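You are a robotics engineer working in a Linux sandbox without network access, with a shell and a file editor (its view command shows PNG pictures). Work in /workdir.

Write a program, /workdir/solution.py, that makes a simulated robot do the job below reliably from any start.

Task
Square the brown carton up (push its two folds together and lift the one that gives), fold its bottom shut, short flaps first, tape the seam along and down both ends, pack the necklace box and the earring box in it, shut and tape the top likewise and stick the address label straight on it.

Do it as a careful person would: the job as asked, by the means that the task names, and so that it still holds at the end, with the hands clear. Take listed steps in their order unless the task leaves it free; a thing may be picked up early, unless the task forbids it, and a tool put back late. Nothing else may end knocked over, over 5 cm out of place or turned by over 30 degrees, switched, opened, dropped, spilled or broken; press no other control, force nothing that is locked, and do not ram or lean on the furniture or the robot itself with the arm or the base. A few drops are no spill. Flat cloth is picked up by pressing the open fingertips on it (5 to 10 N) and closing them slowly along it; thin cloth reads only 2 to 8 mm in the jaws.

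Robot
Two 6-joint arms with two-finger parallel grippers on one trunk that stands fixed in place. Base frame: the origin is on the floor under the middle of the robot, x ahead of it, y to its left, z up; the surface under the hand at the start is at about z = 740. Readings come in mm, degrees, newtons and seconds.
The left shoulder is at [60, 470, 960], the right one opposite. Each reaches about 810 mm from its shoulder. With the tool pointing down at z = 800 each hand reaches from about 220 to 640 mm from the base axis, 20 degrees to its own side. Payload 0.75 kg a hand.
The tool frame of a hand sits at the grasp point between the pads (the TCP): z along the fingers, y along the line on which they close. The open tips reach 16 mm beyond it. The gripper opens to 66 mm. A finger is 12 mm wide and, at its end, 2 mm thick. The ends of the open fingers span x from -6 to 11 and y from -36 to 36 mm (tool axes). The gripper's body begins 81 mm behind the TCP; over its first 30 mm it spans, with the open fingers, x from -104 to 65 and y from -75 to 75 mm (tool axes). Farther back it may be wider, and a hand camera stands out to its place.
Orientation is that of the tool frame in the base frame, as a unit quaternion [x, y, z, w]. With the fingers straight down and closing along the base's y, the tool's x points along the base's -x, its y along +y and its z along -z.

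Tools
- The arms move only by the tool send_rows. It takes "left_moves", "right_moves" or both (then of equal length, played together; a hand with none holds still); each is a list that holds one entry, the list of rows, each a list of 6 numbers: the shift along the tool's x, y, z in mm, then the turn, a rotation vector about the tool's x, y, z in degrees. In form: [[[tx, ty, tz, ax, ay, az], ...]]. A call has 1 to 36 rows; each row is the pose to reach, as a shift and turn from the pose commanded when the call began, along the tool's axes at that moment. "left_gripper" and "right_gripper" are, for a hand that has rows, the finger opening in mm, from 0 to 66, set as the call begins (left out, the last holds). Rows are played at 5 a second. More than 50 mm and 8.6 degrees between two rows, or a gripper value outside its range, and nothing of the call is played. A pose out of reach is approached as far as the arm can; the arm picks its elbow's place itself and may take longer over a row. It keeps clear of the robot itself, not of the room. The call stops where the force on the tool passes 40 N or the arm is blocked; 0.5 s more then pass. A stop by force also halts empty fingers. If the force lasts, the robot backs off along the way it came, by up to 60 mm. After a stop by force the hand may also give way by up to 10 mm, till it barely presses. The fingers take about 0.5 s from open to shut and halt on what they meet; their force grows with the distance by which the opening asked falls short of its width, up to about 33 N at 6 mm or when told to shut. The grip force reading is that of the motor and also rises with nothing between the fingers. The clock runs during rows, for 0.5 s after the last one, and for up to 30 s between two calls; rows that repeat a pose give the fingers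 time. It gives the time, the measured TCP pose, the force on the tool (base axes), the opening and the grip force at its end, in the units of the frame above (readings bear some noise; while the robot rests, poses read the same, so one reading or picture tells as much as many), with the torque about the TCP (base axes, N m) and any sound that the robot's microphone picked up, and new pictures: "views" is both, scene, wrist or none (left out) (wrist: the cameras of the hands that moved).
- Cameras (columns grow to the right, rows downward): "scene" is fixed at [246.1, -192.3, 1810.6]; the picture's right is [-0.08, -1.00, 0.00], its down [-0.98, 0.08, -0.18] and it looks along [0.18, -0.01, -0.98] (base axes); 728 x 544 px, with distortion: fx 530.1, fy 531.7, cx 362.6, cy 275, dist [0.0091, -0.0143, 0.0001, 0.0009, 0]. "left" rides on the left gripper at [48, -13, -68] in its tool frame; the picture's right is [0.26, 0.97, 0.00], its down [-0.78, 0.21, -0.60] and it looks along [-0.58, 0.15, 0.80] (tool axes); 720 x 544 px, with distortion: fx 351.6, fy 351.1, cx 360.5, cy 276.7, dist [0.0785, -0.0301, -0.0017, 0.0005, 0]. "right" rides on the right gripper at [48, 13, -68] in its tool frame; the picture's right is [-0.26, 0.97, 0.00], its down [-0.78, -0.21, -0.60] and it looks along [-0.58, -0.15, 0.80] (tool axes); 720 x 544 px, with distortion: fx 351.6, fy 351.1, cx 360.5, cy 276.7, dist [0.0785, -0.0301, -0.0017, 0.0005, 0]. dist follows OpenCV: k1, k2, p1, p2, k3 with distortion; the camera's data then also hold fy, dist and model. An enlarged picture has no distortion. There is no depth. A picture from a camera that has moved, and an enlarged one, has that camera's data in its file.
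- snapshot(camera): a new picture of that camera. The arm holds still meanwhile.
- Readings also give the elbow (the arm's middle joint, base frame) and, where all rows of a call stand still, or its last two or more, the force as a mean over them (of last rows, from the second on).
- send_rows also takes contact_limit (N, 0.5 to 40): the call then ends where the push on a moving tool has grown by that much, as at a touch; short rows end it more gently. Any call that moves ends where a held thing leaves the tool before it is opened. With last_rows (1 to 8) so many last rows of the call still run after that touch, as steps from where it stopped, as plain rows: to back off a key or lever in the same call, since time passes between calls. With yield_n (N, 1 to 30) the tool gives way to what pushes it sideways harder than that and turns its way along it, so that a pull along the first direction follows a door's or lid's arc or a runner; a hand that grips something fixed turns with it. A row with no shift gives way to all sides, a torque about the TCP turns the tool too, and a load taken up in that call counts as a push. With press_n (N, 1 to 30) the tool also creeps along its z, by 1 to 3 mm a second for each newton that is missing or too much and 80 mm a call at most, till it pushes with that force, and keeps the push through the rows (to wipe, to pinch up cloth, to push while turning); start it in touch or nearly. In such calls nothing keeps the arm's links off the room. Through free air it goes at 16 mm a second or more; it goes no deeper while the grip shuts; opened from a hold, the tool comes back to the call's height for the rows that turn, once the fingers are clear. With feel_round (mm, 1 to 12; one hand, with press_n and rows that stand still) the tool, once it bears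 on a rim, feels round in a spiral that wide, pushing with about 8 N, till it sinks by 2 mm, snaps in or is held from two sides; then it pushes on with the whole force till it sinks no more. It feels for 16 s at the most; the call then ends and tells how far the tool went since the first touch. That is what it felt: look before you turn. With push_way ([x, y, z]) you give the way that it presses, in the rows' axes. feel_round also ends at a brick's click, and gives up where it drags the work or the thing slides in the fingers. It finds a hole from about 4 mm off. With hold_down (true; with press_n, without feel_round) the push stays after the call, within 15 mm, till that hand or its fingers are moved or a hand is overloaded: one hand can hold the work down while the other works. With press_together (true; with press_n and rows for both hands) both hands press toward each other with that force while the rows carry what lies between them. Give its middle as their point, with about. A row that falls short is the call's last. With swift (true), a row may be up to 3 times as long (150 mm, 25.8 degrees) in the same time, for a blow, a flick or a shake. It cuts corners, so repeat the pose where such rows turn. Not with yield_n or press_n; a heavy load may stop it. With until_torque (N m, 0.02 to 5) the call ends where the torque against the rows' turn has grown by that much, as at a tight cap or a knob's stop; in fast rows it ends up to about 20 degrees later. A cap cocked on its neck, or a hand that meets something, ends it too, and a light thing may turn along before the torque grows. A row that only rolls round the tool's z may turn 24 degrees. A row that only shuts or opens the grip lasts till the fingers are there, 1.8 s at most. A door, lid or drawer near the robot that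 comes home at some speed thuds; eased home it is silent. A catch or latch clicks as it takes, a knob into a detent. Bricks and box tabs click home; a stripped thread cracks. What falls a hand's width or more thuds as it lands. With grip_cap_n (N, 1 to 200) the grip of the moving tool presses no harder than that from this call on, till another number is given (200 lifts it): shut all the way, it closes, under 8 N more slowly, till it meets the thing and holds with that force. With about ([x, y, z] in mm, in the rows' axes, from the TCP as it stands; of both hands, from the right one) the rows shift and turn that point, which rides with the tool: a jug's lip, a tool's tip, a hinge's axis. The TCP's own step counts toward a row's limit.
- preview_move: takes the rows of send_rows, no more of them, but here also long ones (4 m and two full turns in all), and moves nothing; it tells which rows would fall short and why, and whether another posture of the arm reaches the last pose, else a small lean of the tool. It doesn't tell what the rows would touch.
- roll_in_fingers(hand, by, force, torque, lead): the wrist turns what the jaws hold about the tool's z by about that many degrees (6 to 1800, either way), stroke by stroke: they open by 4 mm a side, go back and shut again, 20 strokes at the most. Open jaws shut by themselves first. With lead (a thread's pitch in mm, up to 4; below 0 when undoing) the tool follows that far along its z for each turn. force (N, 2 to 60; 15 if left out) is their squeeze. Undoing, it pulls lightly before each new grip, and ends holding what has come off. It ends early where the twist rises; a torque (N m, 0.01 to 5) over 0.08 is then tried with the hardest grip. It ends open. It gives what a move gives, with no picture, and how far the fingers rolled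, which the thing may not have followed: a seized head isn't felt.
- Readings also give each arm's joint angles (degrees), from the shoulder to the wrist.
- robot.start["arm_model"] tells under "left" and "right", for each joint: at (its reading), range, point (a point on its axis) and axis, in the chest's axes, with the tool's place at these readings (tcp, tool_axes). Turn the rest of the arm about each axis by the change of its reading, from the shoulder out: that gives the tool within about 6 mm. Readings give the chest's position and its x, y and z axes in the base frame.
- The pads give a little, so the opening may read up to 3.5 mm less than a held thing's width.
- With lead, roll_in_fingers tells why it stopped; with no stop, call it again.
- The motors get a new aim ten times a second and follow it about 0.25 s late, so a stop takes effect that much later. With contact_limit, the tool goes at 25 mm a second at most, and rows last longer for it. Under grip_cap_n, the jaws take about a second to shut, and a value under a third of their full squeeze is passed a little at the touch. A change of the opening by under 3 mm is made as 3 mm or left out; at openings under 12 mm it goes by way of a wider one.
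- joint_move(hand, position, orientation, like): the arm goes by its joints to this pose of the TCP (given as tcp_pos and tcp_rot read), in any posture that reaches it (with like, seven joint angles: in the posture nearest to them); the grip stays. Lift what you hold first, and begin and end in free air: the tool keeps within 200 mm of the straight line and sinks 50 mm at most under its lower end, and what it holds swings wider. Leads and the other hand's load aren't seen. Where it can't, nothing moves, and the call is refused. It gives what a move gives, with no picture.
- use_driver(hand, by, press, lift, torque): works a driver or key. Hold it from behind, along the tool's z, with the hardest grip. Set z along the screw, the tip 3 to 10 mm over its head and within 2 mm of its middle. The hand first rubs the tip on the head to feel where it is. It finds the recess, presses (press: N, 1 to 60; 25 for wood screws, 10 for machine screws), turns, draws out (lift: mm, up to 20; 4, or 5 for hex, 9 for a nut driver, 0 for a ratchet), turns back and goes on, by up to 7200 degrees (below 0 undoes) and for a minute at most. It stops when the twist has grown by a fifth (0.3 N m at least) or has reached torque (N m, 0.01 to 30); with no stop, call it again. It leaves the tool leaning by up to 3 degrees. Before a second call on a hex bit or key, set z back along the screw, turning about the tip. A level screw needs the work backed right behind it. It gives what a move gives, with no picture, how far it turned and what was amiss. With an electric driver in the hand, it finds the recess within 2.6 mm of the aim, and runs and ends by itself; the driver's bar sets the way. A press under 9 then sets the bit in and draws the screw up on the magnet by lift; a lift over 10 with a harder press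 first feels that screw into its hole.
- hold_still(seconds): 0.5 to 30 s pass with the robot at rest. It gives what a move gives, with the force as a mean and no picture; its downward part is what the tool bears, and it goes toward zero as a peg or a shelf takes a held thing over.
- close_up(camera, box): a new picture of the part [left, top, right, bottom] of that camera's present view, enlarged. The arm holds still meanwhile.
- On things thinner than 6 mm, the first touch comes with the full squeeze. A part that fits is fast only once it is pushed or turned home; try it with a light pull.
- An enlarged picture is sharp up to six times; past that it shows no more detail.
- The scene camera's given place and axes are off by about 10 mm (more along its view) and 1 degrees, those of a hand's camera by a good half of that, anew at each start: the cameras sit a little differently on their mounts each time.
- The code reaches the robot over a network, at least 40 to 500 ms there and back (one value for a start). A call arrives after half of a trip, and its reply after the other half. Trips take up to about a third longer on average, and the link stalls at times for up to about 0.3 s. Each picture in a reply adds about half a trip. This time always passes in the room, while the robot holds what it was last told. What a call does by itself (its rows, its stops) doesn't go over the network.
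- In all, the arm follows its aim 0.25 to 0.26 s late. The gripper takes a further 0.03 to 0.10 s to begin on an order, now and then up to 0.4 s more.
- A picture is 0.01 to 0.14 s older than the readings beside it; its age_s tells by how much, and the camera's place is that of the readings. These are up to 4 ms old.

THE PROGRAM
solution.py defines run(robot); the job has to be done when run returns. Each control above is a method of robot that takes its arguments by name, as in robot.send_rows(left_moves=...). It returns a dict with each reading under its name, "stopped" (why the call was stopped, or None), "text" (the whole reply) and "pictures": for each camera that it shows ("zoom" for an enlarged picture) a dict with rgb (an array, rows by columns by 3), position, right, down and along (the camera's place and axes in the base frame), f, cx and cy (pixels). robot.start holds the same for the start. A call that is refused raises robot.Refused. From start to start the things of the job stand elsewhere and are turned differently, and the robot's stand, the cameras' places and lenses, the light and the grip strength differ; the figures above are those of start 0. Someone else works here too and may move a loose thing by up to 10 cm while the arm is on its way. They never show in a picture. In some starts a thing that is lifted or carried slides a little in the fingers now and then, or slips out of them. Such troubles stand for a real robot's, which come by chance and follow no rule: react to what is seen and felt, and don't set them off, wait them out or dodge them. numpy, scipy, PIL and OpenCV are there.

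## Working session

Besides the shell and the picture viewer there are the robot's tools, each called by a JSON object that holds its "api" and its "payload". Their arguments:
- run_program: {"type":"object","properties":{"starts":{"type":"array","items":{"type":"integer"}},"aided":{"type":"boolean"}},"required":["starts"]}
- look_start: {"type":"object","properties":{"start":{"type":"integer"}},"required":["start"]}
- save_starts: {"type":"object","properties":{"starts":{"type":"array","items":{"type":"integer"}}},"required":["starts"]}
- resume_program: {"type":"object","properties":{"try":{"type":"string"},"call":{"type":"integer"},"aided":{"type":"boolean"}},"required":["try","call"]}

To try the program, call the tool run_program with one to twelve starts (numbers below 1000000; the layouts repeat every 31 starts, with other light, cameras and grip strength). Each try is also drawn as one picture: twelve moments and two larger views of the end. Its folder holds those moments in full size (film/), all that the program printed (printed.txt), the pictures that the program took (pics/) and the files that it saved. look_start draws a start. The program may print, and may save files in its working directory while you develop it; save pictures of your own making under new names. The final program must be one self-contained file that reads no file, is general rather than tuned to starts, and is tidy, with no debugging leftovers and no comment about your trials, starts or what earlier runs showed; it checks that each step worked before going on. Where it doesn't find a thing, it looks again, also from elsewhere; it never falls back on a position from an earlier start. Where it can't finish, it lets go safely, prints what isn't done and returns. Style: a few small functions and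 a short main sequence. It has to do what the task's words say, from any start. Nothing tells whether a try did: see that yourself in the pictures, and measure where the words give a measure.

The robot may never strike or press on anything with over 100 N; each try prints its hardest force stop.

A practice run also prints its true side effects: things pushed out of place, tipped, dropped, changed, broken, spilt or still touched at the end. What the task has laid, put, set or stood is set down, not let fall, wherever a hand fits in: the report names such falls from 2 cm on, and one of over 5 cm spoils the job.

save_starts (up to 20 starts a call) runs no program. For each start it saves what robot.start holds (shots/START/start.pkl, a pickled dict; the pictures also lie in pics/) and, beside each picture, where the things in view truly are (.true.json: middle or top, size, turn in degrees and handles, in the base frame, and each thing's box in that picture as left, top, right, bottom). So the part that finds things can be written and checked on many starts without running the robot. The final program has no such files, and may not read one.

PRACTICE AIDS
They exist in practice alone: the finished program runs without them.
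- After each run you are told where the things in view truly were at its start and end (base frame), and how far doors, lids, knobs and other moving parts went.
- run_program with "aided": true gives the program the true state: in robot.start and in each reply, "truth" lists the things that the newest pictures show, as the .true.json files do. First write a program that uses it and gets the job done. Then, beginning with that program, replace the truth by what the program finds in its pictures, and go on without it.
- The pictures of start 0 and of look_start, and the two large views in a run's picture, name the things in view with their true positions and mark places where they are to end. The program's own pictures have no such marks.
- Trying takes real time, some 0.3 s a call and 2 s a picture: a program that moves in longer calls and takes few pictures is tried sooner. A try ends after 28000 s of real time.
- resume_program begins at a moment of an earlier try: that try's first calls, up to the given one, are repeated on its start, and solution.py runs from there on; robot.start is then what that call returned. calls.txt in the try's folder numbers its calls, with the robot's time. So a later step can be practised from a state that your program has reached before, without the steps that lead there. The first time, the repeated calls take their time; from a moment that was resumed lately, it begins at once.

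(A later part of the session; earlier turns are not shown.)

```bash
cd /workdir; cat src/s1_*.py src/s2_*.py
```

```text
"""Square a flat carton, tape its bottom, pack two boxes, tape its top and label it.

Lengths are in mm, angles in degrees, forces in newtons. A pose is (position, rotation matrix) in the base frame.
"""
import copy
import itertools

import cv2
import numpy as np
from scipy.optimize import least_squares
from scipy.spatial.transform import Rotation

X, Y, Z = np.eye(3)
TABLE = 740


class Trouble(Exception):
    """A step can't go on as planned."""


class NoWay(Trouble):
    """An arm can't reach a pose, or not without touching something."""


class Dropped(Trouble):
    """What a hand held has left its fingers."""


class Lost(Trouble):
    """A thing isn't where or how it was expected."""


# ---------------------------------------------------------------- geometry

def sin(deg):
    return np.sin(np.radians(deg))


def cos(deg):
    return np.cos(np.radians(deg))


def wrap(deg, period=360):
    return (deg + period / 2) % period - period / 2


def norm(v):
    return np.linalg.norm(v)


def unit(v):
    return np.asarray(v, float) / norm(v)


def heading(v):
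    return np.degrees(np.arctan2(v[1], v[0]))


def cross(a, b):
    return np.array([a[1] * b[2] - a[2] * b[1], a[2] * b[0] - a[0] * b[2], a[0] * b[1] - a[1] * b[0]])


def rx(deg):
    c, s = cos(deg), sin(deg)
    return np.array([[1, 0, 0], [0, c, -s], [0, s, c]])


def ry(deg):
    c, s = cos(deg), sin(deg)
    return np.array([[c, 0, s], [0, 1, 0], [-s, 0, c]])


def rz(deg):
    c, s = cos(deg), sin(deg)
    return np.array([[c, -s, 0], [s, c, 0], [0, 0, 1]])


def frame(z, y):
    """Axes with this z, and a y as near to the given one as can be."""
    z = unit(z)
    y = unit(y - z * np.dot(y, z))
    return np.column_stack([cross(y, z), y, z])


def angle_between(A, B):
    return np.degrees(np.arccos(np.clip((np.sum(A * B) - 1) / 2, -1, 1)))


def turn_between(A, B):
    return Rotation.from_matrix(A.T @ B).as_rotvec()


def between(a, b, t):
    return a[0] + (b[0] - a[0]) * t, a[1] @ Rotation.from_rotvec(turn_between(a[1], b[1]) * t).as_matrix()


def shifted(pose, by):
    return pose[0] + by, pose[1]


def wrench(force, lever):
    return np.r_[force, cross(lever, force) / 1000]


DOWN = frame(-Z, Y)


def aimed(bearing, dip, roll=0):
    """A tool that points along the bearing and dips. Without roll it closes level and its motor is on top."""
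    return rz(bearing) @ ry(dip - 90) @ DOWN @ rz(roll)


def tip_at(point, R, force=np.zeros(3), side=0):
    """Pose that puts the fingertips' end at the point, with the load of a force that acts on them there."""
    lever = R @ [4, side, 16]
    return point - lever, R, wrench(force, lever)


# ---------------------------------------------------------------- the arms' kinematics

SIDE = {'left': 1, 'right': -1}
UPPER_ARM, FOREARM, HAND = 305.9, 300.0, 199.8
LOWEST, HIGHEST = np.array([[-175., -104, 2, -175, -105, -175], [175, 70, 178, 175, 126, 175]])
FLANGE = ry(90)


def other(hand):
    return 'left' if hand == 'right' else 'right'


def shoulder(hand):
    return np.array([60., 470 * SIDE[hand], 960])


def chain(hand, q):
    """The tool's pose, the joints' axes and a point on each."""
    s, base = SIDE[hand], shoulder(hand)
    turret = rz(-s * q[0])
    elbow = base + turret @ ry(q[1] - 78.75)[:, 0] * UPPER_ARM
    fore = turret @ ry(q[1] + q[2] - 90)
    wrist = elbow + fore[:, 0] * FOREARM
    fork = fore @ rx(-s * q[3])
    R = fork @ ry(q[4]) @ rx(-s * q[5]) @ FLANGE
    axes = np.array([-s * Z, turret[:, 1], turret[:, 1], -s * fore[:, 0], fork[:, 1], -s * R[:, 2]])
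    return wrist + R[:, 2] * HAND, R, axes, np.array([base, base, elbow, wrist, wrist, wrist])


def forward(hand, q):
    return chain(hand, q)[:2]


def postures(hand, p, R):
    """The joint angles that reach a pose, with the wrist bent either way."""
    s = SIDE[hand]
    w = p - R[:, 2] * HAND - shoulder(hand)
    d = norm(w)
    if not 20 < d < UPPER_ARM + FOREARM - .5:
        return []
    bearing, rise = heading(w), np.degrees(np.arcsin(w[2] / d))
    upper = rise + np.degrees(np.arccos((UPPER_ARM ** 2 + d * d - FOREARM ** 2) / (2 * UPPER_ARM * d)))
    fore = rise - np.degrees(np.arccos((FOREARM ** 2 + d * d - UPPER_ARM ** 2) / (2 * FOREARM * d)))
    M = (rz(bearing) @ ry(-fore)).T @ R @ FLANGE.T
    a, b, c = heading([-M[2, 0], M[1, 0]]), np.degrees(np.arccos(np.clip(M[0, 0], -1, 1))), heading([M[0, 2], M[0, 1]])
    arm = [-s * bearing, 78.75 - upper, 11.25 + upper - fore]
    return [np.array(arm + [wrap(-s * (a + k)), sign * b, wrap(-s * (c + k))]) for k, sign in ((0, 1), (180, -1))]


def inverse(hand, pose, near):
    return min(postures(hand, *pose[:2]), key=lambda q: np.abs(q - near).sum(), default=None)


def joint_margin(q):
    return -99 if q is None else min((q - LOWEST).min(), (HIGHEST - q).min(), q[2] - 12)


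SAG = np.array([0, -.22, -.11, -.67, -.66, 0])
GIVE = np.array([.18, .18, .2, .75, .75, 2.3])
FRICTION, LOAD_FRICTION = np.array([[.17, .49, .12, .14, .17, .15], [0, .09, .09, 0, 0, 0]])


def joint_lag(hand, q, way, load):
    """How far the soft joints must be told beyond q, given the way they last moved and the load on the tool."""
    p, R, axes, points = chain(hand, q)
    _, _, elbow, wrist = points[:4]
    masses = ((.8, (points[0] + elbow) / 2, 2), (.3, elbow * .7 + wrist * .3, 3), (.4, elbow * .2 + wrist * .8, 4),
              (.15, wrist + R[:, 2] * 50, 5), (.55, p - R @ [10, 0, 105], 6))
    own = np.zeros(6)
    for mass, place, count in masses:
        own[:count] += mass * .00981 * (np.cross(place - points, -Z) * axes).sum(1)[:count]
    extra = np.cross(axes, p - points) @ load[:3] / 1000 + axes @ load[3:]
    return SAG * own - GIVE * extra + way * (FRICTION + LOAD_FRICTION * np.abs(own + extra))


# ---------------------------------------------------------------- moving and looking

class Arm:
    """An arm in true poses: its readings and commands are corrected for joint offsets, sag and friction."""

    def __init__(self, hand):
        self.hand, self.command = hand, None
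        self.offsets, self.mount, self.bias, self.way, self.load = np.zeros((5, 6))
        self.held, self.busy = None, False

    def read(self, reply):
        hand = self.hand
        self.told = np.array(reply[hand + '_tcp_pos']), Rotation.from_quat(reply[hand + '_tcp_rot']).as_matrix()
        coarse = np.delete(np.array(reply[hand + '_joint angles'], float), 2)
        fine = inverse(hand, self.told, coarse)
        self.q = (fine if fine is not None and np.abs(fine - coarse).max() < 1 else coarse) + self.offsets
        self.opening = reply[hand + '_opening']

    @property
    def pose(self):
        return forward(self.hand, self.q)

    @property
    def aim(self):
        return forward(self.hand, self.goal)

    def cargo(self):
        """What it holds, as boxes in the tool's frame."""
        return self.held.boxes() if self.held else []

    def order(self, q, load=np.zeros(6)):
        """Make q the goal and give the pose to command for it."""
        self.way = np.clip(self.way + (q - self.goal) / .15, -1, 1)
        self.goal, self.load = q, load
        if self.held:
            load = load + wrench(-Z * self.held.weight, self.aim[1] @ self.held.at(*self.held.middle))
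        return forward(self.hand, q - self.offsets + joint_lag(self.hand, q, self.way, load) + self.bias)


class Bot:
    """Both arms, the cameras and the microphone."""

    def __init__(self, robot):
        self.robot, self.sounds, self.scene_error, self.whole_views = robot, [], np.zeros(6), {}
        self.arms = {hand: Arm(hand) for hand in SIDE}
        self.left, self.right = self.arms.values()
        for arm in self.arms.values():
            arm.read(robot.start)

    def call(self, control, **arguments):
        try:
            reply = getattr(self.robot, control)(**arguments)
        except self.robot.Refused as refusal:
            raise NoWay(f'{control} was refused: {refusal}') from None
        if 'left_tcp_pos' in reply:
            for arm in self.arms.values():
                arm.read(reply)
        self.sounds += (reply.get('heard') or '').replace(',', ' ').split()
        return reply

    def jump(self, hand, q=None):
        """Go to q by the joints, or stay. Afterwards the commanded pose is known."""
        arm = self.arms[hand]
        arm.goal, arm.bias = arm.q, np.zeros(6)
        q = arm.q if q is None else q
        p, R = arm.command = arm.order(q)
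        try:
            self.call('joint_move', hand=hand, position=p.tolist(), like=np.insert(q - arm.offsets, 2, 0).tolist(),
                      orientation=Rotation.from_matrix(R).as_quat().tolist())
        except NoWay:
            arm.goal, arm.command = arm.q, arm.told

    def play(self, commands, grips=None):
        """Send commanded poses, a list for each hand that moves, in rows that the robot accepts."""
        rows = {hand: [self.arms[hand].command] for hand in commands}
        for step in zip(*commands.values()):
            pairs = [(row[-1], pose) for row, pose in zip(rows.values(), step)]
            parts = 1 + int(max(max(norm(a[0] - b[0]) / 48, angle_between(a[1], b[1]) / 8.2) for a, b in pairs))
            for row, (a, b) in zip(rows.values(), pairs):
                row += [between(a, b, (k + 1) / parts) for k in range(parts)]
        for first in range(1, max(map(len, rows.values())), 36):
            arguments = {hand + '_gripper': opening for hand, opening in (grips or {}).items()}
            for hand, row in rows.items():
                (p0, R0), poses = self.arms[hand].command, row[first:first + 36]
                arguments[hand + '_moves'] = [[[*R0.T @ (p - p0), *np.degrees(turn_between(R0, R))] for p, R in poses]]
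            try:
                stop = self.call('send_rows', **arguments)['stopped']
            except NoWay as refusal:
                stop = str(refusal)
            if stop:
                for hand in SIDE:
                    self.jump(hand)
                raise (Dropped if 'left the tool' in stop else Trouble)(stop.split(';')[0])
            for hand, row in rows.items():
                self.arms[hand].command = row[first:first + 36][-1]

    def follow(self, paths, speed=20, turn=5):
        """Move straight through poses, at so many mm and degrees a row. A pose's third part is its expected load."""
        last = {hand: (*self.arms[hand].aim, self.arms[hand].load, self.arms[hand].goal) for hand in paths}
        steps = {hand: [] for hand in paths}
        for stage in zip(*paths.values()):
            pairs = [(last[hand], (*pose, np.zeros(6))[:3]) for hand, pose in zip(paths, stage)]
            parts = max(max(norm(a[0] - b[0]) / speed, angle_between(a[1], b[1]) / turn, norm(a[2] - b[2]) / 2)
                        for a, b in pairs)
            for hand, (a, b) in zip(paths, pairs):
                q = a[3]
                for t in np.linspace(0, 1, int(parts) + 2)[1:]:
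                    q = inverse(hand, between(a, b, t), q)
                    if q is None or (q < LOWEST).any() or (q > HIGHEST).any():
                        raise NoWay(f'the {hand} hand does not reach {b[0].round()}')
                    steps[hand].append((q, a[2] + (b[2] - a[2]) * t))
                last[hand] = (*b, q)
        self.play({hand: [self.arms[hand].order(*step) for step in way] for hand, way in steps.items()})

    def go(self, hand, *poses, **pace):
        self.follow({hand: poses}, **pace)

    def swing(self, goals, grips=None):
        """Move each hand's joints evenly to its goal."""
        rows = 1
        for hand, q in goals.items():
            poses = [forward(hand, step) for step in np.linspace(self.arms[hand].goal, q, 13)]
            rows = max(rows, *(12 * max(norm(a[0] - b[0]) / 34, angle_between(a[1], b[1]) / 6.5)
                               for a, b in zip(poses, poses[1:])))
        ways = {hand: [*np.linspace(self.arms[hand].goal, q, int(rows) + 2)[1:], q] for hand, q in goals.items()}
        self.play({hand: [self.arms[hand].order(q) for q in way] for hand, way in ways.items()}, grips)

    def grip(self, hand, opening):
        self.play({hand: [self.arms[hand].command] * 2}, {hand: opening})

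    def wait(self, seconds):
        self.call('hold_still', seconds=seconds)

    def settle(self, hand, within=1.2):
        """In free air, take out what the joints still lack of their goal."""
        arm = self.arms[hand]
        for _ in range(3):
            miss = arm.goal - arm.q
            if norm(arm.aim[0] - arm.pose[0]) < within and np.abs(miss).max() < .6:
                return
            large = np.abs(miss) > .06
            arm.bias = arm.bias + np.where(large & (miss * arm.way > 0), miss * .9, 0)
            arm.way = np.where(large, np.sign(miss), arm.way)
            self.play({hand: [arm.order(arm.goal, arm.load)] * 2})

    def view(self, camera='scene', box=None):
        if box is None:
            picture = self.call('snapshot', camera=camera)['pictures'][camera]
        else:
            picture = self.call('close_up', camera=camera, box=[int(v) for v in box])['pictures']['zoom']
        arm = self.arms.get(camera)
        view = View(picture, camera, arm and arm.q - arm.offsets)
        view.eye = view.corrected(*((arm.offsets, arm.mount) if arm else (None, self.scene_error)))
        view.arms = {hand: (arm.q, arm.opening) for hand, arm in self.arms.items()}
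        if box is None:
            self.whole_views[camera] = view
        return view


class View:
    """A picture, freed of distortion, and its camera. The eye is the camera's true place and axes."""

    def __init__(self, picture, camera, q):
        self.camera, self.q = camera, q
        self.K = np.array([[picture['f'], 0, picture['cx']], [0, picture.get('fy', picture['f']), picture['cy']], Z])
        self.rgb = cv2.undistort(picture['rgb'], self.K, np.array(picture.get('dist', np.zeros(5)), float))
        self.size = np.array(self.rgb.shape[1::-1])
        axes = Rotation.from_matrix(np.column_stack([picture[k] for k in ('right', 'down', 'along')])).as_matrix()
        self.eye = self.told = np.array(picture['position'], float), axes

    def corrected(self, offsets, mount):
        place, axes = self.told
        if self.q is None:
            return place + mount[:3], Rotation.from_rotvec(np.radians(mount[3:])).as_matrix() @ axes
        (p0, R0), (p1, R1) = forward(self.camera, self.q), forward(self.camera, self.q + offsets)
        return p1 + R1 @ (R0.T @ (place - p0) + mount[:3]), R1 @ rx(mount[3]) @ ry(mount[4]) @ R0.T @ axes

    def pixels(self, points, eye=None):
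        place, axes = eye or self.eye
        seen = (np.asarray(points, float) - place) @ axes @ self.K.T
        return np.clip(seen[..., :2] / np.maximum(seen[..., 2:], 1e-3), -1e4, 1e4)

    def rays(self, pixels, eye=None):
        return np.column_stack([pixels, np.ones(len(pixels))]) @ np.linalg.inv(self.K).T @ (eye or self.eye)[1].T

    def on_plane(self, pixels, point, normal=Z, eye=None):
        place, rays = (eye or self.eye)[0], self.rays(pixels, eye)
        return place + rays * ((point - place) @ normal / (rays @ normal))[:, None]

    def sample(self, points, image=None):
        """The picture, or a map of its size, at a grid of points in the room."""
        return cv2.remap(self.rgb if image is None else image, self.pixels(points).astype(np.float32), None, cv2.INTER_LINEAR)

    def box_round(self, points):
        uv = self.pixels(points)
        return np.r_[np.clip(uv.min(0), 0, self.size - 40), np.clip(uv.max(0), 40, self.size)]
```

```bash
cd /workdir; cat src/s3_*.py src/s4_*.py
```

```text
# ---------------------------------------------------------------- keeping clear of things

class Box:
    def __init__(self, centre, R, size):
        self.centre, self.R, self.half = np.asarray(centre, float), R, np.asarray(size, float) / 2

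    @property
    def yaw(self):
        return heading(self.R[:, 0])

    def at(self, x, y, z):
        return self.centre + self.R @ [x, y, z]

    def but(self, **changes):
        new = copy.copy(self)
        vars(new).update(changes)
        return new

    def moved(self, p, R):
        return self.but(centre=p + R @ self.centre, R=R @ self.R)

    def seen_from(self, p, R):
        return self.moved(-R.T @ p, R.T)

    def grown(self, by):
        return self.but(half=self.half + by)

    def skin(self, step=1e3):
        """Points on its surface; without a step, its corners."""
        grid = np.stack(np.meshgrid(*[np.linspace(-1, 1, int(2 * h / step) + 2) for h in self.half]), -1).reshape(-1, 3)
        return self.centre + (grid[np.abs(grid).max(1) > .999] * self.half) @ self.R.T


def span(low, high):
    return Box(np.add(low, high) / 2, np.eye(3), np.abs(np.subtract(high, low)))


def rod(a, b, width):
    return Box((a + b) / 2, frame(b - a, np.array([.1, .2, 1])), (width, width, norm(b - a)))


def gaps(points, boxes, radii=0):
    """How far balls round the points keep from each box."""
    local = points @ np.hstack([box.R for box in boxes]) - np.concatenate([box.centre @ box.R for box in boxes])
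    beyond = (np.abs(local) - np.concatenate([box.half for box in boxes])).reshape(len(points), -1, 3)
    outside = np.maximum(beyond, 0)
    depth = np.minimum(np.maximum(np.maximum(beyond[..., 0], beyond[..., 1]), beyond[..., 2]), 0)
    return (np.sqrt(np.einsum('ijk,ijk->ij', outside, outside)) + depth - np.reshape(radii, (-1, 1))).min(0)


PLATFORM = span((-400, -650, 633), (175, 650, 835))
GRIPPER = [span((-22, -75, -103), (22, 75, -81)), span((-104, -22, -111), (-22, 22, -96)),
           span((-125, -22, -145), (-22, 22, -111)), span((22, -24, -92), (65, 24, -66)),
           span((-32, -32, -200), (32, 32, -103))]
GRIPPER_SKIN = np.vstack([box.skin(14) for box in GRIPPER])
FINGER = np.linspace(np.linspace([(-1, 0, 16), (-1, 2, 16)], [(9, 0, 16), (9, 2, 16)], 3),
                     np.linspace([(-34, 4, -62), (-34, 33, -62)], [(31, 4, -62), (31, 33, -62)], 3), 8).reshape(-1, 3)
SWEEP = np.array([10, 9, 7, 3.5, 3.5, 2.5])


def arm_boxes(hand, q, opening):
    p, R, _, points = chain(hand, q)
    w = opening / 2
    fingers = [span((-34, -w - 33, -81), (31, w + 33, -25)), span((-17, -w - 17, -25), (20, w + 17, 16))]
    return [box.moved(p, R) for box in GRIPPER + fingers] + [rod(*points[2:4], 76), rod(*points[1:3], 80)]


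def clearances(hand, q, opening, room, load=None, touching=False):
    """How far the arm and its load keep from each box. Touching, the fingertips may go somewhat into them."""
    p, R, _, points = chain(hand, q)
    finger = FINGER + Y * opening / 2
    slack = -18 * np.clip((finger[:, 2] + 50) / 66, 0, 1) * touching
    hard = GRIPPER_SKIN if load is None else np.vstack([GRIPPER_SKIN, load])
    links = np.vstack([np.linspace(points[3], points[2], 9), np.linspace(points[2], points[1], 7)[1:5]])
    balls = np.vstack([p + np.vstack([finger, finger * [1, -1, 1], hard]) @ R.T, links])
    return gaps(balls, room, np.r_[slack, slack, np.zeros(len(hard)), np.full(len(links), 42)])


def trace(hand, poses, q):
    """Joint angles through the poses, from q on, or None where the arm can't follow smoothly."""
    way = []
    for last, pose in zip(poses[:1] + poses, poses):
        parts = 1 + int(angle_between(last[1], pose[1]) / 15)
        for k in range(1, parts + 1):
            new = inverse(hand, pose if k == parts else between(last, pose, k / parts), q)
            if joint_margin(new) < 2 or new[4] * np.sign(q[4]) < 12 or np.abs(new - q).max() > 60:
                return None
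            q = new
        way.append(q)
    return way


class Plan:
    """Of the options (key: poses) for a hand, the one that leaves most room. Rooms: one for all poses, or one each."""

    def __init__(self, hand, options, opening, rooms, load=None, bar=-25, cost=lambda *key: 0):
        self.hand, self.opening, self.score, self.joints = hand, opening, bar, None
        for key, poses in options.items():
            for first in postures(hand, *poses[0][:2]):
                way = trace(hand, poses, first)
                score = self.rate(way, rooms if isinstance(rooms[0], list) else [rooms] * len(poses), load, cost(*key))
                if score > self.score:
                    self.score, self.key, self.poses, self.joints = score, key, poses, way
        if self.joints is None:
            raise NoWay(f'the {hand} hand has no room to work')

    def rate(self, way, rooms, load, cost):
        if way is None:
            return -np.inf
        cost += max(max(0, 20 - joint_margin(q)) * .6 + max(0, 25 - abs(q[4])) * .5 for q in way)
        cost += .03 * np.abs(np.diff(way, axis=0)).sum() + .02 * abs(way[0][3])
        score = 30 - cost
        for q, room in list(zip(way, rooms))[::-1]:
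            if score > self.score:
                score = min(score, clearances(self.hand, q, self.opening, room, load, True).min() - cost)
        return score

    def boxes(self):
        return [box for q in self.joints for box in arm_boxes(self.hand, q, self.opening)]


def route(hand, a, b, opening, room, load=None):
    """Joint angles to pass on a free way from a to b."""
    ends = [(q, clearances(hand, q, opening, room, load) - 3) for q in (a, b)]

    def free(u, v):
        for t in sorted(np.linspace(0, 1, int(np.abs(v - u) @ SWEEP / 30) + 2)[1:], key=lambda t: abs(t - .6)):
            q = u + (v - u) * t
            need = np.minimum(25, np.minimum(*(gap + np.abs(q - end) @ SWEEP * .04 for end, gap in ends)))
            if (clearances(hand, q, opening, room, load) < need).any():
                return False
        return True

    def raised(q, by):
        up = inverse(hand, shifted(forward(hand, q), by * Z), q)
        if joint_margin(up) > 2 and np.abs(up - q).max() < 60:
            return up
        return np.clip(q - [0, by / 8, 0, 0, 0, 0], LOWEST + 2, HIGHEST - 2)

    for via in [[]] + [[raised(q, by) for q in qs] for by in (60, 130, 220) for qs in ((a,), (b,), (a, b))]:
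        if all(free(u, v) for u, v in zip([a] + via, via + [b])):
            return via + [b]
    way = random_route(a, b, free)
    if way is None:
        raise NoWay(f'the {hand} arm has no free way')
    short = []
    while len(way) > 1:
        way = way[next(i for i in range(len(way) - 1, 0, -1) if i == 1 or free(way[0], way[i])):]
        short.append(way[0])
    return short


def random_route(a, b, free):
    """Grow trees of free steps from both ends till they meet."""
    rng, trees = np.random.default_rng(0), ([[a]], [[b]])

    def nearest(tree, q):
        return min(tree, key=lambda way: np.abs(way[-1] - q) @ SWEEP)

    for k in range(1500):
        aim = a + (b - a) * rng.random() + rng.normal([0, -15, 0, 0, 0, 0], [25, 25, 25, 40, 35, 40])
        aim = np.clip(aim, LOWEST + 3, HIGHEST - 3)
        way = nearest(trees[k % 2], aim)
        step = aim - way[-1]
        q = way[-1] + step * min(1, rng.choice([60, 200, 500]) / (np.abs(step) @ SWEEP))
        if free(way[-1], q):
            trees[k % 2].append(way + [q])
            rest = nearest(trees[1 - k % 2], q)
            if free(q, rest[-1]):
                return (way + [q] + rest[::-1])[::1 - 2 * (k % 2)]
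    return None


def bulk(arm):
    """An arm and what it holds, as boxes in the room."""
    return arm_boxes(arm.hand, arm.goal, arm.opening) + [box.moved(*arm.aim) for box in arm.cargo()]


def skin(boxes, step=20):
    return np.vstack([box.skin(step) for box in boxes])


def travel(bot, hand, q, room, opening=None):
    """Take an arm to q, clear of the room and of the other arm."""
    arm, room = bot.arms[hand], room + bulk(bot.arms[other(hand)])
    load = skin(arm.cargo()) if arm.held else None
    for via in route(hand, arm.goal, q, arm.opening if opening is None else opening, room, load):
        bot.swing({hand: via}, None if opening is None else {hand: opening})
    if np.abs(arm.q - q).max() > 12:
        bot.jump(hand, q)


def rise(bot, hands, height):
    """Lift hands straight up, or also toward their shoulders as far as their reach asks."""
    def above(arm):
        home = unit((shoulder(arm.hand) - arm.aim[0]) * [1, 1, 0])
        poses = [shifted(arm.aim, Z * height + home * back) for back in range(0, 96, 12)]
        return next((pose for pose in poses if joint_margin(inverse(arm.hand, pose, arm.goal)) > 4), arm.aim)

    bot.follow({hand: [above(bot.arms[hand])] for hand in hands}, speed=12)


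# ---------------------------------------------------------------- calibration on the leaflet

PARKED = {'left': np.array([-10., -25, 110, 0, 90, 0]), 'right': np.array([-25., -25, 110, 0, 90, 0])}
GLANCES = {'right': [((280, -480, 1160), -50), ((470, -480, 1160), 100), ((280, 50, 1040), 150),
                     ((280, 50, 1160), 50), ((280, -80, 1040), -50)],
           'left': [((470, 120, 1040), 0), ((380, 120, 1160), -100), ((280, -150, 1160), -100),
                    ((470, -20, 940), 0), ((280, -20, 1160), 150)]}
ERROR_SPREAD = np.array([1, .6, .6, 2, 2, 3, 8, 8, 8, .5, .5] * 2 + [15, 15, 15, 1.2, 1.2, 1.2, 150, 15, .05])


def camera_mount(hand):
    s = SIDE[hand]
    return np.array([48, -13 * s, -68]), frame([-.58, .15 * s, .8], np.array([-.78, .21 * s, -.6]))


def eye_pose(hand, place, target, roll=0, dip=12):
    """Tool pose that puts the hand's camera at the place, with the target so many degrees above its axis."""
    offset, mount = camera_mount(hand)
    R = frame(np.subtract(target, place), Z) @ rz(roll) @ rx(-dip) @ mount.T
    return place - R @ offset, R


def leaflet_axes(yaw=0, slope=30):
    return rz(yaw) @ ry(slope) @ frame(X, -Z)


def match_spots(a, b, spots):
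    """Where spots of one grey picture lie in another that is nearly aligned with it."""
    def peak(before, at, after):
        return .5 * (before - after) / min(before - 2 * at + after, -1e-9)

    found = []
    for x, y in spots:
        fit = cv2.matchTemplate(b[y - 15:y + 16, x - 15:x + 16], a[y - 11:y + 12, x - 11:x + 12], cv2.TM_CCOEFF_NORMED)
        j, i = np.unravel_index(fit.argmax(), fit.shape)
        if fit[j, i] > .9 and 0 < min(i, j) and max(i, j) < 8:
            found.append([(x, y), (x + i - 4 + peak(*fit[j, i - 1:i + 2]), y + j - 4 + peak(*fit[j - 1:j + 2, i]))])
    return np.array(found, float).reshape(-1, 2, 2).transpose(1, 0, 2)


def match_leaflet(first, view, leaflet):
    """Pixels of the same spots of the leaflet in two views, or None."""
    size = np.array([760, 520])
    grid = np.dstack(np.meshgrid(*map(np.arange, size))).astype(float)

    def place(xy):
        return leaflet[0] + (xy - size / 2) @ leaflet[1][:, :2].T

    def flat(source, xy):
        return cv2.cvtColor(source.sample(place(xy)), cv2.COLOR_RGB2GRAY)

    def mapping(here, there, within):
        H, good = cv2.findHomography(here, there, cv2.RANSAC, within) if len(here) >= 15 else (None, None)
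        return (H, good.ravel() > 0) if H is not None and good.sum() >= 15 else (None, None)

    a, sift = flat(first, grid), cv2.SIFT_create(contrastThreshold=.02)
    (keys_a, marks_a), (keys_b, marks_b) = (sift.detectAndCompute(image, None) for image in (a, flat(view, grid)))
    if min(len(keys_a), len(keys_b)) < 20:
        return None
    pairs = [m for m, second in cv2.BFMatcher().knnMatch(marks_a, marks_b, 2) if m.distance < .8 * second.distance]
    H, _ = mapping(np.array([keys_a[m.queryIdx].pt for m in pairs]), np.array([keys_b[m.trainIdx].pt for m in pairs]), 2)
    spots = cv2.goodFeaturesToTrack(a, 300, .02, 9).reshape(-1, 2).astype(int)
    spots = spots[((spots >= 16) & (spots < size - 16)).all(1)]
    for _ in range(2):
        if H is None:
            return None
        b = flat(view, cv2.perspectiveTransform(grid, H))
        here, there = match_spots(*(cv2.GaussianBlur(image, (0, 0), 1) for image in (a, b)), spots)
        there = cv2.perspectiveTransform(there[None], H)[0] if len(there) else there
        H, good = mapping(here, there, .7)
    return None if H is None else (first.pixels(place(here[good])), view.pixels(place(there[good])))


def fit_errors(first, matches, middle):
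    """Joint offsets and camera errors for each camera, the leaflet's plane, and the miss that remains in pixels."""
    def errors(x):
        return {'left': (x[:6], x[6:11]), 'right': (x[11:17], x[17:22]), 'scene': (None, x[22:28])}

    def spots(x, pixels):
        normal = leaflet_axes(x[29], 30 + x[30])[:, 2]
        return first.on_plane(pixels, middle + x[28] * X, normal, first.corrected(*errors(x)[first.camera]))

    def misses(scaled):
        x = scaled * ERROR_SPREAD
        return np.concatenate([(view.pixels(spots(x, here), view.corrected(*errors(x)[view.camera])) - there).ravel()
                               for view, here, there in matches] + [scaled])

    rough = least_squares(misses, np.zeros(len(ERROR_SPREAD)), max_nfev=15)
    fit = least_squares(misses, rough.x, loss='soft_l1', f_scale=.5, max_nfev=15)
    x = fit.x * ERROR_SPREAD
    points = spots(x, np.vstack([here for _, here, _ in matches]))
    return errors(x), (np.median(points, 0), leaflet_axes(x[29], 30 + x[30])), np.median(np.abs(fit.fun))


def calibrate(bot):
    """Look at the leaflet from many postures to learn how joints and cameras truly stand. Gives its bulk."""
    leaflet, matches = (np.array([740., -200, 870]), leaflet_axes()), []

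    def glance(hand, place, roll, dip=12):
        for q in postures(hand, *eye_pose(hand, place, leaflet[0], roll, dip))[:1]:
            if joint_margin(q) > 2:
                bot.swing({hand: q})
                return bot.view(hand)
        return None

    def add(view):
        match = view and match_leaflet(first, view, leaflet)
        matches.extend([(view, *match)] if match else [])

    bot.swing(PARKED)
    first = glance('right', (300, -250, 1040), 0, 20)
    for hand, glances in GLANCES.items():
        for place, roll in glances:
            add(glance(hand, place, roll))
            if len(matches) == 2:
                leaflet = fit_errors(first, matches, leaflet[0])[1]
        bot.swing({hand: PARKED[hand]})
    add(bot.view('scene', bot.view().box_round(Box(*leaflet, (440, 320, 0)).skin())))
    cameras = [view.camera for view, _, _ in matches]
    if min(cameras.count('left'), cameras.count('right'), 3 * cameras.count('scene')) < 3:
        raise Trouble('the leaflet was not seen well enough to calibrate the cameras')
    errors, leaflet, miss = fit_errors(first, matches, leaflet[0])
    if miss > .8:
        raise Trouble('the views of the leaflet do not agree')
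    for hand, arm in bot.arms.items():
        change = errors[hand][0] - arm.offsets
        arm.q, arm.goal, (arm.offsets, arm.mount) = arm.q + change, arm.goal + change, errors[hand]
    bot.scene_error = errors['scene'][1]
    point, axes = leaflet
    return Box(point + axes[:, 1] * (TABLE + 133 - point[2]) / axes[2, 1], axes, (500, 305, 10))
```

```bash
cd /workdir; cat src/s5_*.py src/s6_*.py
```

```text
# ---------------------------------------------------------------- fitting a thing's sketch to pictures

DIRECTIONS = 12
COLOURS = ['teal', 'pink', 'red', 'white', 'dark', 'brown']


def ramp(value, low, high):
    return np.clip((value - low) / (high - low), 0, 1)


def colour_maps(rgb):
    """For each pixel, from 0 to 1, how well it has each of the colours."""
    image = cv2.GaussianBlur(rgb.astype(np.float32), (0, 0), 1) + 4
    top = image.max(2)
    r, g, b = np.moveaxis(image, 2, 0) / top
    grey = ramp(np.minimum(np.minimum(r, g), b), .62, .76)
    pink = ramp(r + b - 2 * g, .03, .1) * ramp(r - b, -.1, -.03) * ramp(b, .5, .6) * ramp(top, 90, 130)
    return {'teal': ramp(g - r, .1, .25) * ramp(g, .72, .82), 'pink': pink, 'white': grey * ramp(top, 130, 180) * (1 - pink),
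            'red': ramp(r - g, .45, .55) * ramp(g - b, .22, .14), 'dark': ramp(top, 150, 110) * ramp(r - b, .25, .15),
            'brown': ramp(r - b, .17, .27) * ramp(g - b, .05, .11) * ramp(r - g, .5, .4)}


def edge_maps(rgb):
    """For each direction and pixel, from 0 to 1, how clearly an edge runs there."""
    r, g, b = np.moveaxis(np.log(cv2.GaussianBlur(rgb.astype(np.float32), (0, 0), .8) + 15), 2, 0)
    image = np.dstack([(r + g + b) / 3, 2 * (r - g), 1.5 * (g - b)])
    across, down = (cv2.Sobel(image, cv2.CV_32F, i, 1 - i, scale=1 / 8) for i in (1, 0))
    x, y = np.meshgrid(*[np.arange(-7, 8)] * 2)
    maps = []
    for angle in np.arange(DIRECTIONS) * 180 / DIRECTIONS:
        c, s = float(cos(angle)), float(sin(angle))
        kernel = np.exp(-(x * c + y * s) ** 2 / 24 - (y * c - x * s) ** 2 / .5)
        slope = cv2.filter2D(down * c - across * s, -1, kernel / kernel.sum())
        maps.append(np.sqrt(np.einsum('ijk,ijk->ij', slope, slope)))
    strongest = cv2.dilate(np.max(maps, 0), np.ones((5, 5)))
    return [(strength / (strongest + .006)) ** 2 for strength in maps]


def covered(view, boxes=()):
    """Mask of the pixels that the arms and these boxes take, or that show nothing."""
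    shapes = [box.skin(60) for box in boxes]
    for hand, (q, opening) in view.arms.items():
        p, R = forward(hand, q)
        shapes += [p + (FINGER + Y * opening / 2) * [1.05, side, 1] @ R.T for side in (1, -1)]
        if hand != view.camera:
            parts = arm_boxes(hand, q, opening)
            shapes += [box.grown(8).skin(60) for box in parts[:5]] + [box.grown(22).skin(60) for box in parts[7:]]
    mask = (view.rgb.max(2) == 0).astype(np.uint8)
    for points in shapes:
        points = points[(points - view.eye[0]) @ view.eye[1][:, 2] > 8]
        if len(points) > 2:
            cv2.fillConvexPoly(mask, cv2.convexHull(view.pixels(points).astype(np.int32)), 1)
    mask[[0, -1]] = mask[:, [0, -1]] = 1
    return cv2.dilate(mask, np.ones((9, 9))) > 0


class Evidence:
    """A view as maps that speak for (above 0) or against (below 0) an edge or a colour at each pixel."""

    def __init__(self, view, hiding=()):
        self.view, self.open, self.colours = view, ~covered(view, hiding), colour_maps(view.rgb)
        self.sharp = [edges * 1.5 - .3 for edges in edge_maps(view.rgb)] + [2 * self.colours[c] - 1 for c in COLOURS]
        self.stacks = {}

    def maps(self, slack):
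        """All maps, with their edges widened by so many pixels."""
        if slack not in self.stacks:
            disc = cv2.getStructuringElement(cv2.MORPH_ELLIPSE, (2 * slack + 1,) * 2)
            wide = [cv2.dilate(edges, disc) for edges in self.sharp[:DIRECTIONS]]
            wide = [edges - max(0, edges[self.open].mean()) if slack and self.open.any() else edges for edges in wide]
            self.stacks[slack] = (np.array(wide + self.sharp[DIRECTIONS:], np.float32) * self.open).ravel()
        return self.stacks[slack]

    def seen_from(self, p, R):
        """The same, with its camera given in another frame."""
        new = copy.copy(self)
        new.view = copy.copy(self.view)
        new.view.eye = R.T @ (self.view.eye[0] - p), R.T @ self.view.eye[1]
        return new


class Sketch:
    """A thing's look: solids that may hide its other parts, its edges, and patches (points, colour, weight)."""

    def __init__(self, solids, lines, patches, step=6):
        self.solids, rows = solids, []
        for a, b in np.array(lines, float):
            count = 1 + int(norm(b - a) / step)
            rows.append(np.c_[np.linspace(a, b, 2 * count + 1)[1::2], np.tile([*unit(b - a), -1, 1], (count, 1))])
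        total = sum(map(len, rows))
        for points, colour, weight in patches:
            rows.append(np.c_[points, np.tile([0, 0, 0, COLOURS.index(colour), weight * total / len(points)], (len(points), 1))])
        rows = np.vstack(rows)
        self.points, self.ways, self.colours, self.weights = rows[:, :3], rows[:, 3:6], rows[:, 6].astype(int), rows[:, 7]

    def moved(self, p, R):
        new = copy.copy(self)
        new.points, new.ways, new.solids = p + self.points @ R.T, self.ways @ R.T, [box.moved(p, R) for box in self.solids]
        return new

    def marks(self, view, place, most=9999):
        """The points that face the view with the thing at a place (x, y, yaw): where, their map and their weight."""
        R, origin = rz(place[2]), np.r_[place[:2], 0]
        keep = np.linspace(0, len(self.points) - 1, min(most, len(self.points))).astype(int)
        keep = keep[in_sight((view.eye[0] - origin) @ R, self.points[keep], self.solids)]
        points = origin + self.points[keep] @ R.T
        run = view.pixels(points + self.ways[keep] @ R.T) - view.pixels(points)
        direction = np.round(heading(run.T) * DIRECTIONS / 180).astype(int) % DIRECTIONS
        weights = self.weights[keep]
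        return points, np.where(self.colours[keep] < 0, direction, DIRECTIONS + self.colours[keep]), weights


def box_lines(box):
    return [(box.at(*box.half * np.roll([-1, a, b], k)), box.at(*box.half * np.roll([1, a, b], k)))
            for k in range(3) if box.half[k] > 2.5 for a in (-1, 1) for b in (-1, 1)]


def ring(points):
    return list(zip(points, np.roll(points, 1, 0)))


def rectangle(x0, x1, y0, y1, z):
    return ring([(x0, y0, z), (x1, y0, z), (x1, y1, z), (x0, y1, z)])


def circle(x, y, z, radius, count=36):
    return np.array([(x + radius * cos(a), y + radius * sin(a), z) for a in np.arange(count) * 360 / count])


def area(x0, x1, y0, y1, z, step=10):
    return np.array([(x, y, z) for x in np.linspace(x0, x1, int((x1 - x0) / step) + 2)
                     for y in np.linspace(y0, y1, int((y1 - y0) / step) + 2)])


def in_sight(eye, points, solids):
    free = np.ones(len(points), bool)
    for box in solids:
        start = box.R.T @ (points - box.centre).T
        way = (box.R.T @ (eye - box.centre))[:, None] - start + 1e-9
        middle, half = -start / way, np.abs(np.maximum(box.half - .3, .01)[:, None] / way)
        free &= np.maximum((middle - half).max(0), 0) > (middle + half).min(0)
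    return free


def agreement(evidence, sketch, place, shifts=np.zeros((1, 2)), slack=0, most=9999):
    """For each shift of the place, the sum of what a view says for the sketch; and the weight of all that faces it."""
    view = evidence.view
    points, kinds, weights = sketch.marks(view, place, most)
    if not len(points):
        return np.zeros(len(shifts)), 1
    lens = view.eye[1] @ view.K.T
    seen, moves = ((points - view.eye[0]) @ lens).astype(np.float32), (shifts @ lens[:2]).astype(np.float32)
    u, v, depth = (seen[:, k] + moves[:, k, None] for k in range(3))
    (width, height), depth = view.size, np.maximum(depth, 1)
    u, v = (np.clip(w / depth + .5, 0, size - 1).astype(np.int32) for w, size in ((u, width), (v, height)))
    maps = evidence.maps(min(int(slack * view.K[0, 0] / norm(view.eye[0] - points.mean(0))), 8))
    return maps[(kinds * height + v) * width + u] @ weights, np.abs(weights).sum() + 1e-9


def scan(evidences, sketch, place, reach, turn, step, turn_step, most=9999):
    """Scores on a grid of places round the given one, best first."""
    def grid(half, step):
        return np.arange(-int(half / step), int(half / step) + 1) * step

    shifts = np.array([(x, y) for x in grid(reach[0], step) for y in grid(reach[1], step)], float)
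    rows = []
    for yaw in place[2] + grid(turn, turn_step):
        sums = [agreement(e, sketch, (*place[:2], yaw), shifts, step * .7, most) for e in evidences]
        score = sum(total for total, _ in sums) / sum(weight for _, weight in sums)
        rows.append(np.column_stack([place[:2] + shifts, np.full(len(shifts), yaw), score]))
    rows = np.vstack(rows)
    return rows[np.argsort(-rows[:, 3])]


def locate(evidences, sketch, place, reach, turn, step=5):
    """The place (x, y, yaw) within reach and turn of the given one where the sketch fits best, or is near and as good."""
    def worth(row):
        return row[..., 3] - .04 * ramp(np.linalg.norm(row[..., :2] - place[:2], axis=-1), 12, 30)

    per_mm = np.degrees(1 / np.abs(sketch.points[:, :2] - sketch.points[:, :2].mean(0)).max()) * 1.3
    rows = scan(evidences, sketch, np.array(place, float), np.broadcast_to(reach, 2), turn, step, step * per_mm, 360)
    found = []
    while len(rows) and len(found) < 4:
        best = rows[worth(rows).argmax()]
        rows = rows[np.abs(rows[:, :3] - best[:3]) @ [1, 1, 1 / per_mm] > 3 * step]
        for half, fine in ((step, step / 3.5), (step / 3.4, .4)):
            best = scan(evidences, sketch, best[:3], (half, half), min(turn, half * per_mm), fine, fine * per_mm)[0]
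        found.append(best)
    return max(found, key=worth)[:3]


def judge(evidences, sketch, place):
    """How well what is seen of the sketch fits, and what share of it is seen."""
    said, seen, whole = np.zeros(3)
    for evidence in evidences:
        total, weight = agreement(evidence, sketch, place)
        points, _, weights = sketch.marks(evidence.view, place)
        u, v = np.clip(evidence.view.pixels(points) + .5, 0, evidence.view.size - 1).astype(int).T
        said, seen, whole = said + total[0], seen + np.abs(weights) @ evidence.open[v, u], whole + weight
    return said / max(seen, 1e-9), seen / whole * len(evidences)


# ---------------------------------------------------------------- the things of the job

LONG, WIDE, TALL, FLAP, CARD = 210, 150, 101, 75, 3.5
TOP, END = (TALL + CARD) / 2, LONG / 2 + CARD
SHORT_FLAPS, LONG_FLAPS = (0, 2), (1, 3)
ROLLER = np.array([141.5, -48.5, 0])


class Thing(Box):
    """Something with a level x axis. Its parts, as boxes, and its look are given in its own frame."""
    weight, middle, freedoms, least_fit = 0, (0, 0, 0), (), .3

    @property
    def place(self):
        return np.r_[self.centre[:2], self.yaw]

    def placed(self, place, lift=0):
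        return self.but(centre=np.r_[place[:2], self.centre[2] + lift], R=rz(place[2] - self.yaw) @ self.R)

    def boxes(self):
        return [part.moved(self.centre, self.R) for part in self.parts()]

    def sketch(self):
        home = self.placed((0, 0, 0))
        return self.look().moved(home.centre, home.R)


class Item(Thing):
    """A small box to be packed, with its x along its length."""

    def __init__(self, name, size, colour):
        super().__init__((0, 0, TABLE + size[2] / 2), np.eye(3), size)
        self.name, self.colour = name, colour

    def parts(self):
        return [span(-self.half, self.half)]

    def look(self):
        a, b, c = self.half - [5, 5, 0]
        return Sketch(self.parts(), box_lines(self.parts()[0]), [(area(-a, a, -b, b, c), self.colour, .7)], 4)


class Feeder(Thing):
    """The label feeder, with its origin in the middle of the label and its x from the label's free end inward."""
    name = 'label feeder'

    def __init__(self):
        super().__init__((0, 0, TABLE + 75), np.eye(3), (190, 120, 0))

    def parts(self):
        return [span((-21, -60, -75), (97, 60, 0)), span((-45, -30, -4), (-21, 30, 0))]

    def look(self):
        body = span((-12, -60, -75), (97, 60, -1))
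        rim = np.vstack([area(0, 90, y, y + 16, 0) for y in (-54, 38)] + [area(54, 90, -30, 30, 0)])
        return Sketch([body], box_lines(body) + rectangle(-45, 45, -30, 30, 0) * 2,
                      [(area(-10, 40, -25, 25, 0), 'white', .2), (rim, 'white', -.2)], 4)


class Gun(Thing):
    """The tape gun on its side, with its x from the handle to the roller."""
    name, weight, middle = 'tape gun', 4.5, (10, 0, 0)

    def __init__(self):
        super().__init__((0, 0, TABLE + 29), np.eye(3), (307, 125, 58))

    def parts(self):
        return [span((-153, -30, -17), (-27, -6, 17)), span((-14, -44, -29), (92, 61, 29)), span((90, -60, -29), (153, -20, 29))]

    def look(self):
        handle = span((-153, -30, -15), (-27, -6, 15))
        roll = [Box((39, 8.8, 1), rz(turn), (90, 52, 48)) for turn in (0, 60, 120)]
        rims = [(39, 8.8, 25, 52.5), (39, 8.8, -23, 52.5), (39, 8.8, 25, 36), (*ROLLER[:2], 25, 12, 12), (*ROLLER[:2], -25, 12, 12)]
        faces = [(-90 + x, -18 + 12 * cos(a), 15 * sin(a)) for x in range(-55, 56, 10) for a in (0, 90, 180, 270)]
        return Sketch([handle] + roll, box_lines(handle) + [line for rim in rims for line in ring(circle(*rim))],
                      [(np.array(faces), 'red', .3), (circle(39, 8.8, 25, 26), 'red', .15)], 4)


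class Carton(Thing):
    """x runs along the seam and z out of the end that is in work. Sides 0 and 2 are the short walls, at +x and -x.

    shear is the angle between the walls; upper and lower are the flaps' angles at +z and -z, 0 when open, 90 when shut.
    """
    name, least_fit = 'carton', .15

    def __init__(self):
        super().__init__((0, 0, 0), rx(90), (LONG, WIDE, TALL + 2 * FLAP))
        self.upper, self.lower, self.shear = (0, 0, 0, 0), (0, 0, 0, 0), 2

    @property
    def lying(self):
        return abs(self.R[2, 1]) > .7

    @property
    def freedoms(self):
        return ['shear'] * (max(self.upper + self.lower) < 30) + [0, 1, 2, 3] * (not self.lying)

    def variants(self, freedom):
        if freedom == 'shear':
            return [self.but(shear=np.clip(self.shear + by, 2, 135)).resting() for by in range(-14, 15, 2)]
        most = 130 if freedom in SHORT_FLAPS else 92
        return [self.folded([freedom], min(self.upper[freedom] + by, most)) for by in range(-24, 25, 3)]

    def folded(self, sides, angle):
        return self.but(upper=tuple(angle if side in sides else old for side, old in enumerate(self.upper)))

    def resting(self):
        """The same, on the table."""
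        lowest = min(box.centre[2] - np.abs(box.R[2]) @ box.half for box in self.boxes())
        return self.placed(self.place, TABLE - lowest)

    def wall(self, side):
        """A wall's middle, its axes with x outward, and its width, in the carton's frame."""
        short, lean = side in SHORT_FLAPS, self.shear - 90
        axes = rz(90 * side + lean * short)
        inner = rz(90 * side) @ X * LONG / 2 if short else rz(90 * side + lean) @ X * WIDE / 2
        return inner + axes[:, 0] * CARD / 2, axes, WIDE if short else LONG

    def flap(self, side, angle, end=1):
        """A flap's hinge and its axes, x outward and z toward its free edge, in the carton's frame."""
        middle, axes, _ = self.wall(side)
        return middle + Z * end * (TALL / 2 - CARD * (side in SHORT_FLAPS)), axes @ rx(90 - 90 * end) @ ry(-angle)

    def on_flap(self, side, angle, out, along, up):
        hinge, axes = self.flap(side, angle)
        return self.at(*hinge + axes @ [out, along, up])

    def parts(self):
        parts = []
        for side in range(4):
            middle, axes, width = self.wall(side)
            parts.append(Box(middle, axes, (CARD, width, TALL - 2 * CARD * (side in SHORT_FLAPS))))
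            for end, angle in ((1, self.upper[side]), (-1, self.lower[side])):
                if angle is not None:
                    hinge, axes = self.flap(side, angle, end)
                    parts.append(Box(hinge + axes[:, 2] * FLAP / 2, axes, (CARD, width - 6, FLAP)))
        return parts

    def look(self):
        parts = self.parts()
        faces = [box.at(*box.half * spot) for box in parts for spot in itertools.product((-1, 1), (-.6, .6), (-.5, .5))]
        return Sketch(parts, [line for box in parts for line in box_lines(box)], [(np.array(faces), 'brown', .25)], 7)


def score(evidences, thing):
    sketch = thing.sketch()
    sums = [agreement(evidence, sketch, thing.place) for evidence in evidences]
    return sum(total[0] for total, _ in sums) / sum(weight for _, weight in sums)


def fit(evidences, guess, reach, turn):
    """The thing near the guess, in place and shape, that fits the views best."""
    thing = guess.placed(locate(evidences, guess.sketch(), guess.place, reach, turn))
    for freedom in guess.freedoms:
        thing = max(thing.variants(freedom), key=lambda variant: score(evidences, variant))
    return thing.placed(locate(evidences, thing.sketch(), thing.place, 5, 3)) if guess.freedoms else thing
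```

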